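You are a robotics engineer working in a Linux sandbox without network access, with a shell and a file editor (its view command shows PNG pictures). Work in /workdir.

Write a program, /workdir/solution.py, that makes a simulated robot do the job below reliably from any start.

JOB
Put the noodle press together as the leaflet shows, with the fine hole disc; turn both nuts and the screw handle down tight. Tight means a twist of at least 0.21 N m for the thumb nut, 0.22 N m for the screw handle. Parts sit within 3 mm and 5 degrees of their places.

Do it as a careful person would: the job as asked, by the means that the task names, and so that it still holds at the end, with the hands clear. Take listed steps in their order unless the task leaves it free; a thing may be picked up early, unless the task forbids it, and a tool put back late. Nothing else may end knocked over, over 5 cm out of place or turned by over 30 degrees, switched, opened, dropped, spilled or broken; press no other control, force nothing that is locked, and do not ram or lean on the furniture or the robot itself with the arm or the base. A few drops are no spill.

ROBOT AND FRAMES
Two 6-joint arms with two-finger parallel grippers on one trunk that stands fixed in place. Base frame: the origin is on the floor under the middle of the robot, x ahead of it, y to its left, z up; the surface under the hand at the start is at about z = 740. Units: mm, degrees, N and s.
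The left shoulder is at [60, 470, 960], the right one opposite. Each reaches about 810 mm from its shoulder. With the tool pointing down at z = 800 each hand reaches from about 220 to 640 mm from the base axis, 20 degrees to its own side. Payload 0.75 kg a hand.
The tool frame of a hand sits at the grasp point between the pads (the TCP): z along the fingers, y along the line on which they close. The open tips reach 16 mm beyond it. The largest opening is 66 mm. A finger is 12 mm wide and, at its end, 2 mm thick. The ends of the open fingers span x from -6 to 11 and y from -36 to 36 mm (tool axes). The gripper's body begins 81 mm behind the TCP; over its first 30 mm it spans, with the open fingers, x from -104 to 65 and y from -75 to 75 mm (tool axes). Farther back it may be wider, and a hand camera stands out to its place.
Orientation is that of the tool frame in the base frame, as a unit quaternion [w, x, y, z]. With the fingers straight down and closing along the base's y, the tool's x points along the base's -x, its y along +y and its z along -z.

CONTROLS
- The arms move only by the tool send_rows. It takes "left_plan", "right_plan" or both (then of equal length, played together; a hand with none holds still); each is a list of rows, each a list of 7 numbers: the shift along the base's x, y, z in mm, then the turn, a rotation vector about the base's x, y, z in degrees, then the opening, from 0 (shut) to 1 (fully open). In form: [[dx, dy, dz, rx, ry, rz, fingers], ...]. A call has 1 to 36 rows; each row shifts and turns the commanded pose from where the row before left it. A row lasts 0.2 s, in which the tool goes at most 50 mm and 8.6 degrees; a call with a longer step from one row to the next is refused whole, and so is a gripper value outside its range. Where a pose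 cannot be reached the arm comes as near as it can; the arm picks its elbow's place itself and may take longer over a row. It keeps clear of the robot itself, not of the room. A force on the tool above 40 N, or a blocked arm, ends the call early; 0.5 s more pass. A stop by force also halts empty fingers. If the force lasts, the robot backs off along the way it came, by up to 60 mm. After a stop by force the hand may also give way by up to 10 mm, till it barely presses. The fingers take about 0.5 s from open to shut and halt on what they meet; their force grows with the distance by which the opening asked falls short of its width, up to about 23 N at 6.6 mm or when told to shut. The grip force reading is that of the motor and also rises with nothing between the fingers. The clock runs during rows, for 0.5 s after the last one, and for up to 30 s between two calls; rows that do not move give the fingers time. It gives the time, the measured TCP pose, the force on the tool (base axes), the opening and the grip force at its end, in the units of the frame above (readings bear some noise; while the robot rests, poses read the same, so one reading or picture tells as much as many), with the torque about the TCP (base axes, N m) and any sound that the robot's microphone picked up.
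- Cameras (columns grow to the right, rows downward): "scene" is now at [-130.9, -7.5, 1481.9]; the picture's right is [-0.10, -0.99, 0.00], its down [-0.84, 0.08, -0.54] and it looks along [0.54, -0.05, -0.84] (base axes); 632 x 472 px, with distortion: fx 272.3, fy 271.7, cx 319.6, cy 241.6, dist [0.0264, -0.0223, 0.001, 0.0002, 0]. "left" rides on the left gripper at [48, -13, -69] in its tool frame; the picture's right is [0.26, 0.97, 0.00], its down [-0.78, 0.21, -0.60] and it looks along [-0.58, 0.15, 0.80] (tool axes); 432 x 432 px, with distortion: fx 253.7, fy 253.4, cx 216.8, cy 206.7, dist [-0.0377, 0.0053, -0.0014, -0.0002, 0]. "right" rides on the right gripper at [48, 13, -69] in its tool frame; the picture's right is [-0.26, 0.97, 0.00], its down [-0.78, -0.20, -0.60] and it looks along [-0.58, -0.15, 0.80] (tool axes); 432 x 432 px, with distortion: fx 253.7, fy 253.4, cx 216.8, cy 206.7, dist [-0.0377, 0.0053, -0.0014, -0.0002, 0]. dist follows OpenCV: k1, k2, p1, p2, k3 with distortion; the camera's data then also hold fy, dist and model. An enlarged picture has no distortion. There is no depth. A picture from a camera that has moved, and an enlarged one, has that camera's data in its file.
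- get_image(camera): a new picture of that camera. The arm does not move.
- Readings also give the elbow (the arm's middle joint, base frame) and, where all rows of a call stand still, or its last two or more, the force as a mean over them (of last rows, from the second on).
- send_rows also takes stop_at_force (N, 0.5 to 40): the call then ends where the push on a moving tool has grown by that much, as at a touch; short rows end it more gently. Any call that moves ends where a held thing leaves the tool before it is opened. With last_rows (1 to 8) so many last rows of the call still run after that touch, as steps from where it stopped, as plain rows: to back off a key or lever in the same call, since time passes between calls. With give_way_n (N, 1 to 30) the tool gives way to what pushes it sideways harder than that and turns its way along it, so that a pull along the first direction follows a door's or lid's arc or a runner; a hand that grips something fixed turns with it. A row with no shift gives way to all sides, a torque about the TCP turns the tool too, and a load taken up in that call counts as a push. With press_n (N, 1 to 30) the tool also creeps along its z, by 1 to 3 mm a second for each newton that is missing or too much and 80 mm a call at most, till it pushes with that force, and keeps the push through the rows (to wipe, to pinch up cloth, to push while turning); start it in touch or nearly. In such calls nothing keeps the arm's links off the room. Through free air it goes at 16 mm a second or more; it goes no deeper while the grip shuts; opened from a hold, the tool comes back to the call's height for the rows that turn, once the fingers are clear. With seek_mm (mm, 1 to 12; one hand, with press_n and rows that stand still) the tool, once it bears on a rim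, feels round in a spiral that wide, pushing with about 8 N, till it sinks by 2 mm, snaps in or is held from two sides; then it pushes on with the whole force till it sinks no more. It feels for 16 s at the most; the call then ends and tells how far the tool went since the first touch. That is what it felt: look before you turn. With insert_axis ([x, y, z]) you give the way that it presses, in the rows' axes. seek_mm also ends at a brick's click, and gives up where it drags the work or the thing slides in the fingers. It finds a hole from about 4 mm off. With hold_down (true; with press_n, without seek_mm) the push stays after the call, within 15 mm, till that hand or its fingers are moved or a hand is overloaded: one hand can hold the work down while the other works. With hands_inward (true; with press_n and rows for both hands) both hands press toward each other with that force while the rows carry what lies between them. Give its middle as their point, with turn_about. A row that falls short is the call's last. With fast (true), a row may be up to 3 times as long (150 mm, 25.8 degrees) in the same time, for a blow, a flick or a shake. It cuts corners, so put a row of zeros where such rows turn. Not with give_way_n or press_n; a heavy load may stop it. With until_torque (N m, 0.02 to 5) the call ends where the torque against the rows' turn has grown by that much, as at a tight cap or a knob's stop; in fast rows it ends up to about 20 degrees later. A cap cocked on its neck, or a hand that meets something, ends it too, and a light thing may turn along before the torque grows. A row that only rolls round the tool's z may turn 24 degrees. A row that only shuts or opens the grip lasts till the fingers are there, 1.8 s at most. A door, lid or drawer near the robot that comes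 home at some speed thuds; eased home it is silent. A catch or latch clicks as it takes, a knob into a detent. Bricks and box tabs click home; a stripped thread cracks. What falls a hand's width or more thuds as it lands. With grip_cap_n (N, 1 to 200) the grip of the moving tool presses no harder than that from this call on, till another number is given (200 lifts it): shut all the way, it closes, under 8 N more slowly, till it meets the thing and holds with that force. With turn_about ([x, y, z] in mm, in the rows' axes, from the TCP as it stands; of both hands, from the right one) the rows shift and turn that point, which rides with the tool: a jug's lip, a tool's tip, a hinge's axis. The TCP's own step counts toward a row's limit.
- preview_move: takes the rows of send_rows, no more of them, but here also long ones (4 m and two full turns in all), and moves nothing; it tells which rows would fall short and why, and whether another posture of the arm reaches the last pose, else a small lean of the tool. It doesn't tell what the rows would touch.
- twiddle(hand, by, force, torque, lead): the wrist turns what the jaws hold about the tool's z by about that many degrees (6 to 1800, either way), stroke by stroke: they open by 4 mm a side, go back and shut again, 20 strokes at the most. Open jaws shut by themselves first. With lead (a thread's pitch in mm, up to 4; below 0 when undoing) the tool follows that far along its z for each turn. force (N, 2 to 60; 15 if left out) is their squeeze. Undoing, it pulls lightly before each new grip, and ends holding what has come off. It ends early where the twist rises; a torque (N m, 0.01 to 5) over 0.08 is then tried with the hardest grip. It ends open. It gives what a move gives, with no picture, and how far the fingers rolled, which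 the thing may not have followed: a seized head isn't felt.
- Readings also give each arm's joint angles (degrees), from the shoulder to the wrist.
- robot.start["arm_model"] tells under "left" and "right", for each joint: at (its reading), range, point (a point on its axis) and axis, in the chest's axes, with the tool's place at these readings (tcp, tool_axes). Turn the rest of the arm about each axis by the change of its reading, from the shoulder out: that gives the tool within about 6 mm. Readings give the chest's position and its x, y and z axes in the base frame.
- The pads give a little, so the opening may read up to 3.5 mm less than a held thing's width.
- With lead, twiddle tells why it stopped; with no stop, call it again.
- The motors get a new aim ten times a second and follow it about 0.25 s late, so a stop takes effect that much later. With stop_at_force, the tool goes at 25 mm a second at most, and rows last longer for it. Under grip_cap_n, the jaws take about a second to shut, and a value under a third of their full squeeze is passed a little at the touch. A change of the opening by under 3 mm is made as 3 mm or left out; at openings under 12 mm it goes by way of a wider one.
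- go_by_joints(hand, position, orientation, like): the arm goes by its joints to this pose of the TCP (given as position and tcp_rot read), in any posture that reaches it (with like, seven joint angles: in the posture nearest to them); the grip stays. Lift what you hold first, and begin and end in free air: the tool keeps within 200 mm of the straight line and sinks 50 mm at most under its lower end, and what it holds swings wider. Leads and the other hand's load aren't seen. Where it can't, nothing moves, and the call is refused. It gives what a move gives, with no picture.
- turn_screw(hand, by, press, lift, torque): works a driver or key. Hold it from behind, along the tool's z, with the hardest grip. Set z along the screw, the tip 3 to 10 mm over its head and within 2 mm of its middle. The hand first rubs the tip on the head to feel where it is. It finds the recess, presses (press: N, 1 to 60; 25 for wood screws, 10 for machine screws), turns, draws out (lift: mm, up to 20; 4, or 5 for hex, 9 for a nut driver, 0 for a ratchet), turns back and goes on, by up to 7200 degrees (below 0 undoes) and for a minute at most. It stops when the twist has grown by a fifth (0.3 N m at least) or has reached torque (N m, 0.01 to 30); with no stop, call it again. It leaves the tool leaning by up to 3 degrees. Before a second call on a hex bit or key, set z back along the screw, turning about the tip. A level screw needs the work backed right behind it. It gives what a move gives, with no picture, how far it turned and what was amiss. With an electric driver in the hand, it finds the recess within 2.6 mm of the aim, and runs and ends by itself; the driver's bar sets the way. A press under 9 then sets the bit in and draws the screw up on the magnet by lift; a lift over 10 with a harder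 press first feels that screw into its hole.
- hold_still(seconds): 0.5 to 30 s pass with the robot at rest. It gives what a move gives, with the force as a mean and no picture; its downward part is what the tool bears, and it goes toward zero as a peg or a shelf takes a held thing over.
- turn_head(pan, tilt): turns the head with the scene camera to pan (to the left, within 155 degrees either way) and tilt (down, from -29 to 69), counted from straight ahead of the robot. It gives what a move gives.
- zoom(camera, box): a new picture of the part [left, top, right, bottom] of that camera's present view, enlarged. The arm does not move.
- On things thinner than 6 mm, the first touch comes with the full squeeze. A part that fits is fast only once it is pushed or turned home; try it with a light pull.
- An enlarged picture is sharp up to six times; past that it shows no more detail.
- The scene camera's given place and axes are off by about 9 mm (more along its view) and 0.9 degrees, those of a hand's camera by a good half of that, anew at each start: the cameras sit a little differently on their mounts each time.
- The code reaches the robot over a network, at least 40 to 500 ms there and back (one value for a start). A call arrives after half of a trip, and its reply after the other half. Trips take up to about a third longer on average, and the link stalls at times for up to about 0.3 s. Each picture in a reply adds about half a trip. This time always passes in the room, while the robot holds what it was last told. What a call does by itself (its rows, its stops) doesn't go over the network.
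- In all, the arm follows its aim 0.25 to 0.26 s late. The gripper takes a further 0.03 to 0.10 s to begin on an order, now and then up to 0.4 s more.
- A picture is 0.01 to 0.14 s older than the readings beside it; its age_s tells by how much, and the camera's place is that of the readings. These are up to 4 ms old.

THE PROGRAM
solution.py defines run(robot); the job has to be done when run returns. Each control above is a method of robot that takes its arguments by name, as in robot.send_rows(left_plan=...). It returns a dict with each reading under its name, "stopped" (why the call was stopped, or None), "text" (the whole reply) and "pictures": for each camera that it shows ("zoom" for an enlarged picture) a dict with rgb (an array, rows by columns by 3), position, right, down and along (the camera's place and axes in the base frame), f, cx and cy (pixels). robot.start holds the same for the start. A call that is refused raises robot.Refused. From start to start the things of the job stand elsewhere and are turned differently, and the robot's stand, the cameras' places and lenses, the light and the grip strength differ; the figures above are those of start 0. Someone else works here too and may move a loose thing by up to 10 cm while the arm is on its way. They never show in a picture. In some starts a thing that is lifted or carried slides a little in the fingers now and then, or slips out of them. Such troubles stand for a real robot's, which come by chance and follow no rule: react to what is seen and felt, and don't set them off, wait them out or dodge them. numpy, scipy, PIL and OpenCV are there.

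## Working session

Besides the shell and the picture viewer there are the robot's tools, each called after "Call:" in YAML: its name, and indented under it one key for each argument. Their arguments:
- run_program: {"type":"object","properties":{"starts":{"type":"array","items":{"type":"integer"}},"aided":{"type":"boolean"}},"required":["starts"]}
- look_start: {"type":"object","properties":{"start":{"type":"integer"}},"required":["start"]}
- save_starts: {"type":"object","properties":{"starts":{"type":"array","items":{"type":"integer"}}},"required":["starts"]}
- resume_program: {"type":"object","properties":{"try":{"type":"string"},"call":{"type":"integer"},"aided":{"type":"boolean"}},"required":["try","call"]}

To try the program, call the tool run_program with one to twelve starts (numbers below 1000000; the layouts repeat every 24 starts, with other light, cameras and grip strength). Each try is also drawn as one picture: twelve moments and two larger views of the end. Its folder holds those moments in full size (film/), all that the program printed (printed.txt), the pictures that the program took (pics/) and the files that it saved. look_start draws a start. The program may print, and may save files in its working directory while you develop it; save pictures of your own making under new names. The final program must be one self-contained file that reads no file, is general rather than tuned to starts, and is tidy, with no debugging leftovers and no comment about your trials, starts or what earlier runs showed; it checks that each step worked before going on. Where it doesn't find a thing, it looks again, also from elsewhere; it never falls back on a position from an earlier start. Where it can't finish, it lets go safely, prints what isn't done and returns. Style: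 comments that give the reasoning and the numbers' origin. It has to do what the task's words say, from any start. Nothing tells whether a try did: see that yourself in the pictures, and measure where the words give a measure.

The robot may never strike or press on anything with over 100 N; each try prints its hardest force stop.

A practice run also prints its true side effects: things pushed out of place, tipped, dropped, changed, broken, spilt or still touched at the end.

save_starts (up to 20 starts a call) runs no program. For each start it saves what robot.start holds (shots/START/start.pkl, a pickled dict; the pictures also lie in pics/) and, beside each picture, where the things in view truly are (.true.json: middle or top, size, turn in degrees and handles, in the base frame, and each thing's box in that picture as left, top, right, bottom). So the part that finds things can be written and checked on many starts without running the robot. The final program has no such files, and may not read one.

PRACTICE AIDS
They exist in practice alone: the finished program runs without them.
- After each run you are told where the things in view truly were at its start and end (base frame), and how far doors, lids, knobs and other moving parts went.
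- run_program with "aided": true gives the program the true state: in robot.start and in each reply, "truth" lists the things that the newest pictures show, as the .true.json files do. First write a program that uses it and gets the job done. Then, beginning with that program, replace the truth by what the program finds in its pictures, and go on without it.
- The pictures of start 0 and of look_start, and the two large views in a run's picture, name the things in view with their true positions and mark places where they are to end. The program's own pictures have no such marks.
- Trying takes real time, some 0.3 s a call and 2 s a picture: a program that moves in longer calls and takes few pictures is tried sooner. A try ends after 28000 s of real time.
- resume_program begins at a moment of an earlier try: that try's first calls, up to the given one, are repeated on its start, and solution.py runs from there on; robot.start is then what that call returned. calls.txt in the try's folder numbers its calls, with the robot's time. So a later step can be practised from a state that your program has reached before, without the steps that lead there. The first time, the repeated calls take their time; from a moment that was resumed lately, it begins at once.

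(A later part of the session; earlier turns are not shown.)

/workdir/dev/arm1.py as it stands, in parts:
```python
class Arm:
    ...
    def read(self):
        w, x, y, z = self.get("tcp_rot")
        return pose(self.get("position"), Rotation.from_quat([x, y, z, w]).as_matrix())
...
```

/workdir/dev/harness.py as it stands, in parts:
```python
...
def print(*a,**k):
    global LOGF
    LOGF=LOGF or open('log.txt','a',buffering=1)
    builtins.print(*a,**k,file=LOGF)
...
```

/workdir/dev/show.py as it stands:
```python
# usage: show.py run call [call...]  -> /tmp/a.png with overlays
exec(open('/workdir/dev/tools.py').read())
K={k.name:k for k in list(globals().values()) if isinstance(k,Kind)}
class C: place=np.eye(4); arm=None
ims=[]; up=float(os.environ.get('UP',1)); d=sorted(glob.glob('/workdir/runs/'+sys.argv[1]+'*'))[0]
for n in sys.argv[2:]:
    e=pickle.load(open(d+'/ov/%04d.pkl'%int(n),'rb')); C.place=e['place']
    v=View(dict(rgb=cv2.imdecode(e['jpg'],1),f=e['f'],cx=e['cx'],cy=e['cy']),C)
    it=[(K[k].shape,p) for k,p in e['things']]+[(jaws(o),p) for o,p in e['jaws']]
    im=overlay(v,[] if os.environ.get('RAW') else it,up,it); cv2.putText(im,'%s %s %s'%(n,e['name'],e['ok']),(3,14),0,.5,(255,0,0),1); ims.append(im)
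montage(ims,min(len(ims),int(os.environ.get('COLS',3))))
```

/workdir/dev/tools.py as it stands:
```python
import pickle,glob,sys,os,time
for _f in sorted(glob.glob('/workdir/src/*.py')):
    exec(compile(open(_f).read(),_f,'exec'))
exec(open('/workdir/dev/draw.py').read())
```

```bash
cd /workdir; awk '/\[77 t=131\] PICK/{f=1} f' runs/043_start98/log.txt | grep -v rehearsed | cut -c1-170 | head -32; python3 dev/show.py 043_start98 79 80 81 && echo ok
```

```text
[77 t=131] PICK piston right from [ 441.7 -186.   740. ] tilt 0 w 17.8 back False
    [79] right sees piston  NO sc 0.44 n 347 sur 0.8 d [ 0.2  1.5  1.1 -0.1 -0.1  3.7] err [-1.3 -3.  -5.5] tilt 0.0/0
    [80] right sees piston  NO sc 0.53 n 281 sur 0.6 d [ 0.5  1.4  0.4 -0.2 -0.1 -6.4] err [-1.3 -3.  -5.5] tilt 0.0/0
    [81] right sees piston  NO sc 0.57 n 271 sur 0.1 d [ 0.4  1.4  0.7 -0.1 -0.2  3.5] err [-1.3 -3.  -5.5] tilt 0.0/0
[81 t=171]   FORGET piston [ 441.7 -186.   740. ]
[81 t=171] TROUBLE the piston is not where it was
Trying again, as the piston is not where it was.
    [97] scene sees frame   ok sc 0.77 n 625 sur 0.3 d [ 1.1 -0.1 -1.1 -0.   0.  -0. ] err [-0.4 -2.7 -0. ] tilt 0.2/0
    [97] scene sees bar     ok sc 0.97 n 285 sur 0.2 d [ 0.9 -0.3 -1.   0.   0.  -0. ] err [-4.  -4.3  6.1] tilt 0.0/0
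    [97] scene sees dish    ok sc 0.80 n 314 sur 0.9 d [-2.1 -1.   2.5 -0.   0.  -0. ] err [-0.8 -5.3  0.5] tilt 0.0/0
    [97] scene sees screw   ok sc 0.73 n 150 sur 0.0 d [ 0.2  0.1 -0.4 -0.   0.  -0. ] err [-3.1 -0.7 -0.4] tilt 93.0/93
    [97] scene sees barrel  ok sc 0.89 n 126 sur 0.3 d [-1.5 -0.5  1.3  0.  -0.   0.1] err [-1.8 -5.2  0. ] tilt 0.0/0
    [97] scene sees block   ok sc 0.87 n 182 sur 0.5 d [-1.   0.6  1.7  0.   0.  -0. ]
    [97] scene sees disc    ok sc 0.89 n 66 sur 0.1 d [ 0.   0.1 -0.4  0.  -0.  -0.3] err [-0.5 -2.7  0.5] tilt 0.0/0
    [97] scene sees disc    ok sc 0.90 n 67 sur 0.0 d [ 0.2  0.2 -0.4  0.  -0.  -0.5] err [-0.4 -3.2  0.5] tilt 0.0/0
    [97] scene sees first nut ok sc 0.96 n 47 sur 0.0 d [-0.  -0.2 -0.3 -0.   0.  -0. ] err [-1.7 -4.7  1.9] tilt 0.0/0
    [97] scene sees second nut ok sc 0.95 n 50 sur 0.0 d [ 0.1  0.  -0.1  0.   0.   0. ] err [-4.  -3.7  1.9] tilt 0.0/0
    [97] scene sees piston  ok sc 0.52 n 97 sur 0.0 d [ 0.2 -0.1 -0.3  0.  -0.   0. ] err [  9.4  -6.8 -18.9] tilt 102.0/0
== checkpoint 97 dish t=179 cpu=339
[97 t=179] PICK dish left from [596.2 378.7 740. ] tilt 44 w 3.5 back False
    [100] left sees dish    ok sc 0.93 n 409 sur 2.6 d [ 3.6  2.6  1.1  0.  -0.2  0.2] err [ 1.1 -4.7  0.5] tilt 0.0/0
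    [102] left sees dish    ok sc 0.89 n 400 sur 0.1 d [ 0.1 -0.1 -0.2 -0.   0.   0. ] err [ 1.2 -4.7  0.5] tilt 0.0/0
    settle left in 3: [-0.4 -0.5  0.1 -0.2  0.   0.1]
    [106] left sees dish    ok sc 0.94 n 400 sur 0.3 d [ 0.3  0.2 -0.4 -0.   0.   0. ] err [ 1.3 -4.5  0.5] tilt 0.0/0
[109 t=238]   grasped left 3.3 33.1
    [111] left sees dish    ok sc 0.95 n 363 sur 1.9 d [-0.4 -0.3  1.7  0.9 -2.1 -0.8] err [ 0.3 -4.9 -0.5] tilt 2.3/3
[111 t=240]   picked 3.3 33.1 in hand [ 0.3 -0.3 -1.8 -2.2  0.4 -0.2]
[111 t=240] BRING dish
    [115] left sees dish    ok sc 0.90 n 363 sur 0.2 d [ 0.2  0.  -0.  -0.   0.1  0. ] err [-2.  -2.1  1.8] tilt 0.1/0
    [116] left sees frame   ok sc 0.76 n 409 sur 0.8 d [-0.  -0.9  1.5  0.1 -0.1  0.1] err [-0.  -2.7 -0. ] tilt 0.1/0
    [118] left sees frame   ok sc 0.91 n 227 sur 2.1 d [ 0.3 -0.1 -0.  -0.   0.3 -0.1] err [ 0.5 -2.9 -0. ] tilt 0.2/0
    [120] left sees frame   ok sc 0.77 n 231 sur 0.6 d [-0.6  0.2 -0.  -0.  -0.1  0.3] err [ 0.1 -2.8 -0. ] tilt 0.2/0
ok
```

```bash
cd /workdir; cat > dev/dishstat.py <<'E'
import re,glob,numpy as np
np.set_printoptions(precision=2,suppress=True)
out=[]
for d in sorted(glob.glob('/workdir/runs/03[4-9]_*')+glob.glob('/workdir/runs/0[4-9]*')):
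    try: L=open(d+'/log.txt').read()
    except: continue
    for m in re.finditer(r'inspected dish \[(.*?)\] tilt \S+ world \[(.*?)\]\n\s+TRUTH press frame \[(.*?)\].*\n\s+TRUTH catch dish \[(.*?)\]',L):
        w=np.array(m[2].split(),float); f,t=(np.array(m[k].split(','),float)[:2] for k in(3,4))
        late='ADVANCED screw True' in L[:m.start()]
        out.append((late,*(t-f-w),np.hypot(*w)))
o=np.array(out)
for late in(0,1):
    e=o[o[:,0]==late][:,1:3]; print(late,len(e),'mean',e.mean(0),'sd',e.std(0),'max',np.sort(np.hypot(*e.T))[-6:])
E
python3 dev/dishstat.py
```

```text
0 69 mean [ 0.32 -0.07] sd [0.67 0.71] max [1.55 1.58 1.7  1.71 1.77 2.55]
1 34 mean [0.44 0.16] sd [0.67 0.98] max [1.82 1.98 2.   2.04 2.11 2.24]
```

View /tmp/a.png

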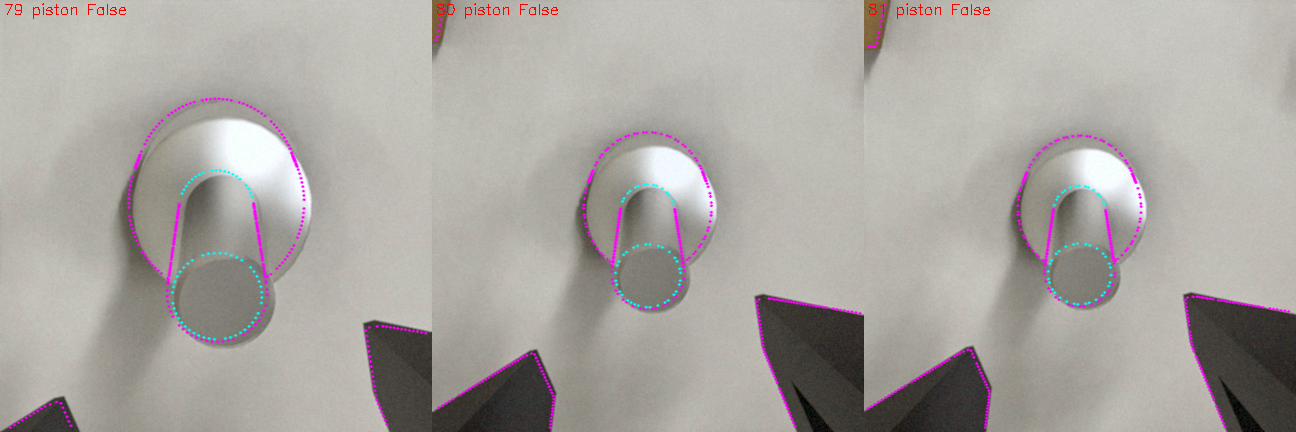

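```bash
cd /workdir; ls; wc -l src/*
```

```text
dev
pics
runs
shots
solution.py
src
start0
tools
   113 src/10_geom.py
   145 src/20_shape.py
   234 src/30_parts.py
   223 src/40_fit.py
    46 src/50_kin.py
   181 src/55_belief.py
    44 src/60_room.py
   261 src/70_arm.py
    92 src/75_find.py
   260 src/80_rig.py
   426 src/85_plan.py
   384 src/87_handle.py
   128 src/88_thread.py
   349 src/90_job.py
  2886 total
```

```bash
cd /workdir; cat src/80_rig*
```

```text
# ---------------------------------------------------------------- the robot and what it knows of the table

class Rig:
    def __init__(self, robot):
        self.robot, self.last = robot, robot.start
        self.belief, self.things = Belief(), []
        self.ghosts = []  # kinds and last poses of things that went missing since the table was last looked over
        self.near = ZONE[0, 0]  # how near to the robot the table is known to reach
        self.arms = [Arm(self, "left"), Arm(self, "right")]
        self.head = Camera(self, "scene", None, [9.0] * 3 + [0.9] * 3)

    def ask(self, name, **arguments):
        try:
            return getattr(self.robot, name)(**arguments)
        except self.robot.Refused as refusal:
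            raise Trouble(f"the robot refused {name}: {refusal}") from refusal

    def call(self, name, **arguments):
        self.last = self.ask(name, **arguments)
        for arm in self.arms:
            arm.update()
        return self.last

    def other(self, arm):
        return self.arms[arm is self.arms[0]]

    # ---- looking

    def blockers(self, view, *but):
        out = [(thing.shape, thing.place) for thing in self.things if thing not in but]
        for arm in self.arms:
            if arm not in but:
                out.append((jaws(arm.opening), arm.place))
            if arm is not view.camera.arm:
                out.append((Balls(arm.balls()[1]), np.eye(4)))
        return out

    def shown(self, view, thing):
        """How many samples of a thing that picture would show, were it where it is thought to be."""
        return len(Trace(view, thing.shape, thing.place, self.blockers(view, thing)))

    def fitted(self, view, node, start):
        view.place = view.camera.place
        shape = jaws(node.opening) if node in self.arms else node.shape
        spread, blockers = self.belief.expect(node, view.camera)[1], self.blockers(view, node)
        if start is not None:
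            return refine(view, shape, start, node.place, spread, blockers, 5)
        fit = locate(view, shape, node.place, spread, blockers)
        if fit.score < 0.7:
            # The belief may be surer than it should be: a far better fit at three times the doubt overrules it.
            free = locate(view, shape, node.place, 9 * spread, blockers)
            if free.merit > max(fit.merit + 0.1, 0.5):
                return free
        return fit

    def observe(self, view, node, least=0.45, start=None):
        """Fits a thing, or an arm's own fingers, to a picture and learns from the fit if it is a good one.
        Given a start, the fit is sought only there."""
        fit = self.fitted(view, node, start)
        good = fit.score > least and fit.count >= 12 and fit.surprise < 45
        if good:
            self.belief.take(node, view.camera, fit)
            view.place = view.camera.place
        # From above, the cross bar hides all of the frame but its base, which is too far down to tell where
        # the studs are. So the bar is fitted as well, and has the last word.
        for bar in self.things if start is None and (good or fit.count < 12) else ():
            if bar.kind is BAR and bar.parent is node:
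                self.observe(view, bar, least=0.55)
        return good

    def picture(self, camera, *things, points=None):
        """A picture of these things (or of those points), wide enough for the doubt about where they are."""
        doubt = max(np.sqrt(np.trace(self.belief.between(thing, camera)[1][:3, :3])) for thing in things)
        return camera.shoot(np.vstack([thing.outline for thing in things]) if points is None else points, 5 + 2 * doubt)

    def look(self, camera, *things, points=None):
        """Gives those of the things that one new picture shows."""
        view = self.picture(camera, *things, points=points)
        return [thing for thing in things if self.observe(view, thing)]

    def confirm(self, camera, thing):
        """Makes sure that a loose thing is still about where it was. One that has gone is forgotten."""
        was = thing.outline
        thing.loosen(flat(0.7, 0.5))
        view = self.picture(camera, thing)
        if self.observe(view, thing):
            return
        if self.shown(view, thing) < 25:
            self.look(self.head, thing)
            return
        # It may have been nudged, or else it may lean on something.
        for doubt in (flat(10, 8), [0, 0, 6, 7, 7, 0]):
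            thing.loosen(doubt)
            if self.observe(self.picture(camera, thing), thing, least=0.6):
                if cdist(thing.outline, was).min(1).max() < 8:
                    return
                break
        else:
            thing.refuted.append(thing.middle)
            self.forget(thing)
        raise Trouble(f"the {thing.name} is not where it was")

    def forget(self, thing):
        """Has a thing searched for anew, along with what it bears."""
        gone = [other for other in self.things if other in thing.stack]
        self.things = [other for other in self.things if other not in gone]
        self.ghosts += [(other.kind, other.place) for other in gone if other.parent not in self.arms]
        thing.put(None, thing.place, np.zeros(6))
        thing.raised, thing.moved = 0.0, True
        for arm in self.arms:
            arm.load = None if arm.load is thing else arm.load

    def ground(self, points, stands=False):
        """How high over the table a thing would lie at each of these points; on a stand only if it is a disc."""
        out = np.zeros(len(points))
        for thing in self.things:
            x, y, _ = abs(apply(inv(thing.place), points)).T
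            if thing.kind is FRAME:
                out[(x < 95) & (y < 65)] = BASE_TOP
            elif thing.kind is STAND and stands:
                out[np.hypot(x, y) < 15] = STAND_TOP
        return out

    def candidates(self, view, masks, thing, lies, zone):
        """The merit and the pose of each place at which a picture may show the thing, in one of these lies."""
        def ground(points):
            return np.maximum(thing.raised, self.ground(points, kind is DISC) * (kind is not FRAME))

        # What a thing bears has moved with it.
        kind, borne = thing.kind, thing.stack[1:]
        blockers = self.blockers(view, thing, *borne)
        doubt = np.diag(np.square([5, 5, 0.012 * (view.eye[2] - TABLE), 1, 1, 4]))
        taken = Obstacles([(other.kind, other.place) for other in self.things
                           if other.root is not thing and other.kind is not LEAFLET])
        for place in scan(view, masks, kind, lies, ground, blockers, zone):
            carried = [(other.shape, place @ inv(thing.place) @ other.place) for other in borne]
            fit = locate(view, kind.shape, place, doubt, blockers + carried)
            shown = fit.count / max(len(Trace(view, kind.shape, fit.place, spacing=4.0, whole=True)), 1)
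            merit = fit.merit * min(1, 0.35 + shown, 0.4 + colour_share(view, masks, kind, fit.place)[0])
            # The fit may float a little along the line of sight; the thing itself lies on the ground.
            lying = nudged(place, gap(place, fit.place) * (0, 0, 0, 0, 0, 1))
            middle, height = apply(fit.place, kind.shape.middle), apply(lying, kind.shape.middle)
            middle += (middle - view.eye) * (height[2] - middle[2]) / (middle[2] - view.eye[2])
            lying = shifted(lying, middle - height)
            # Its middle is in no other thing, though its rim may seem to be, if it leans on one.
            free = taken.room(moved_balls(lying, np.r_[kind.balls, [[*kind.shape.middle, 8]]]), table=False) > -8
            if free and (view.camera.arm or all(norm(middle - point) > 12 for point in thing.refuted)):
                yield merit, lying

    def discover(self, view, things, zone=ZONE):
        """Searches a picture for things whose places are unknown or in doubt, and takes in those that it finds."""
        masks = colours(view) if things else None
        for thing in things:
            kind, known = thing.kind, thing in self.things
            found = list(self.candidates(view, masks, thing, kind.lies, zone))
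            if thing.moved and kind.fallen:
                found += self.candidates(view, masks, thing, kind.fallen, zone)
            merit, best = max(found, key=rating, default=(0, None))
            # True fits score 0.5 to 0.95. It takes more to move a known thing than to find a missing one, and
            # least to find the frame, which looks like nothing else.
            enough = 0.35 if kind is FRAME else 0.55 if known else 0.45
            if merit < enough or known and norm(apply(best, kind.shape.middle) - thing.middle) < 8:
                continue
            # Of the turns that look alike, the one nearest to its last keeps what it bears on the right side.
            turn = yaw_of(thing.place) - yaw_of(best)
            thing.put(None, best @ spun(turn - wrap(turn, kind.period or 360)), flat(25, 8))
            if thing.upside_down:
                thing.loosen([0, 0, 2, 4, 4, 0])  # the bar may rest on its boss and one end
            self.things += [other for other in thing.stack if other not in self.things]
            self.observe(view, thing, start=thing.place)

    # ---- keeping clear

    def layout(self, but=()):
        return [(thing.kind, thing.place) for thing in self.things if thing not in but] + self.ghosts

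    def obstacles(self, arm):
        return Obstacles(self.layout(but=[arm.load]), np.vstack(self.other(arm).balls()))

    def swept(self, arm, q):
        """Balls for the arm at these joint angles, with what it carries."""
        balls = list(arm.balls(q))
        if arm.load:
            balls.append(moved_balls(arm.at(q) @ arm.load.local, arm.load.kind.balls))
        return np.vstack(balls)

    def free_way(self, arm, q):
        """A path by the joints, as low as 20 mm of room on the way allows (less where it starts and ends)."""
        def ladder(q):
            """Ever higher poses over this one: straight up while that is in reach, then by the shoulder."""
            rungs = [q]
            for _ in range(6):
                top = rungs[-1]
                higher = arm.solve(shifted(arm.at(top), 55 * UP), top)
                if higher is None:
                    by = np.clip(top[1] + 35, 0, 9)
                    higher = top + (0, -by, 0, 0, np.clip(HIGH[4] - 3 - top[4], 0, by), 0)
                rungs.append(higher)
            return rungs

        def clear(q, margin):
            tip = arm.at(q)[:3, 3]
            need = min(margin, *(room - 1.5 + margin * norm(tip - place) / 130 for room, place in ends))
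            return obstacles.room(self.swept(arm, q)) > need

        obstacles = self.obstacles(arm)
        ends = [(obstacles.room(self.swept(arm, end)), arm.at(end)[:3, 3]) for end in (arm.goal, q)]
        up, down = ladder(arm.goal), ladder(q)
        # While something is missing it may be anywhere, so the hand first rises over the tallest of the things.
        lowest = sum(arm.at(rung)[2, 3] < TABLE + 300 for rung in up[:-1]) if self.ghosts else 0
        for margin in (20, 10, 4):
            for first, last in sorted(itertools.product(range(lowest, 7), range(7)), key=sum):
                stops = up[:first + 1] + down[last::-1]
                if all(clear(point, margin) for point in arm.eased(stops, 14)):
                    return arm.eased(stops, margin + 8 if arm.load else margin + 18)
        return None

    def back_out(self, arm):
        """Takes a hand that cannot rise to where it can: straight back or sideways, whichever has the most room."""
        def room(way):
            shifts = [way * k / 8 for k in range(1, 9)] + [way + 30 * UP, way + 60 * UP]
            joints = [arm.solve(shifted(tool, by), arm.goal) for by in shifts]
            return sum(-99 if q is None else -np.exp(-obstacles.room(self.swept(arm, q)) / 4) for q in joints)

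        tool, obstacles = arm.at(arm.goal), self.obstacles(arm)
        ways = [length * way for length in (45, 90) for way in (-tool[:3, 2], UP, *unit(ring_of(1, 0.1, 12)))]
        arm.glide(shifted(tool, max(ways, key=room)), 6)

    def travel(self, arm, q):
        path = self.free_way(arm, q)
        if path is None:
            self.back_out(arm)
            path = self.free_way(arm, q)
        if path is None:
            raise Trouble(f"there is no free way for the {arm.hand} hand")
        arm.follow(path)

    def park(self, arm):
        if abs(arm.goal - PARK).max() > 8:
            self.travel(arm, PARK)

    # ---- choosing poses

    def vantage(self, arm, points, distance, rolls=range(-150, 151, 30), but=None):
        """Joint angles at which the hand's camera has the best sight of the points, past the open fingers.
        Where tall things leave no room at that distance, it looks from farther off or more from the side."""
        obstacles, best, point = self.obstacles(arm), (np.inf, None), points.mean(0)
        blockers = [(thing.shape, thing.place) for thing in self.things if thing is not but]
        for times, aside, tilt, roll in itertools.product((1, 1.3, 1.65), (0, -35, 35), (0, 15, 30, 45), rolls):
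            cost = 4 * (times - 1) + abs(aside) / 50 + tilt / 30
            if cost < best[0] and (tilt or not aside):
                turn = rot((0, 0, bearing(point - arm.link.shoulder) + aside)) @ rot((0, 180 - tilt, 0)) @ rot((0, 0, roll))
                tool = pose(point - turn @ apply(arm.camera.local, unit((0, -0.22, 1)) * distance * times), turn)
                cost += arm.strain([tool], obstacles, least=25)
                if cost < best[0]:
                    cost += 5 * hidden(points, (tool @ arm.camera.local)[:3, 3], blockers).mean()
                    best = min(best, (cost, arm.solve(tool)), key=rating)
        return best[1]
```

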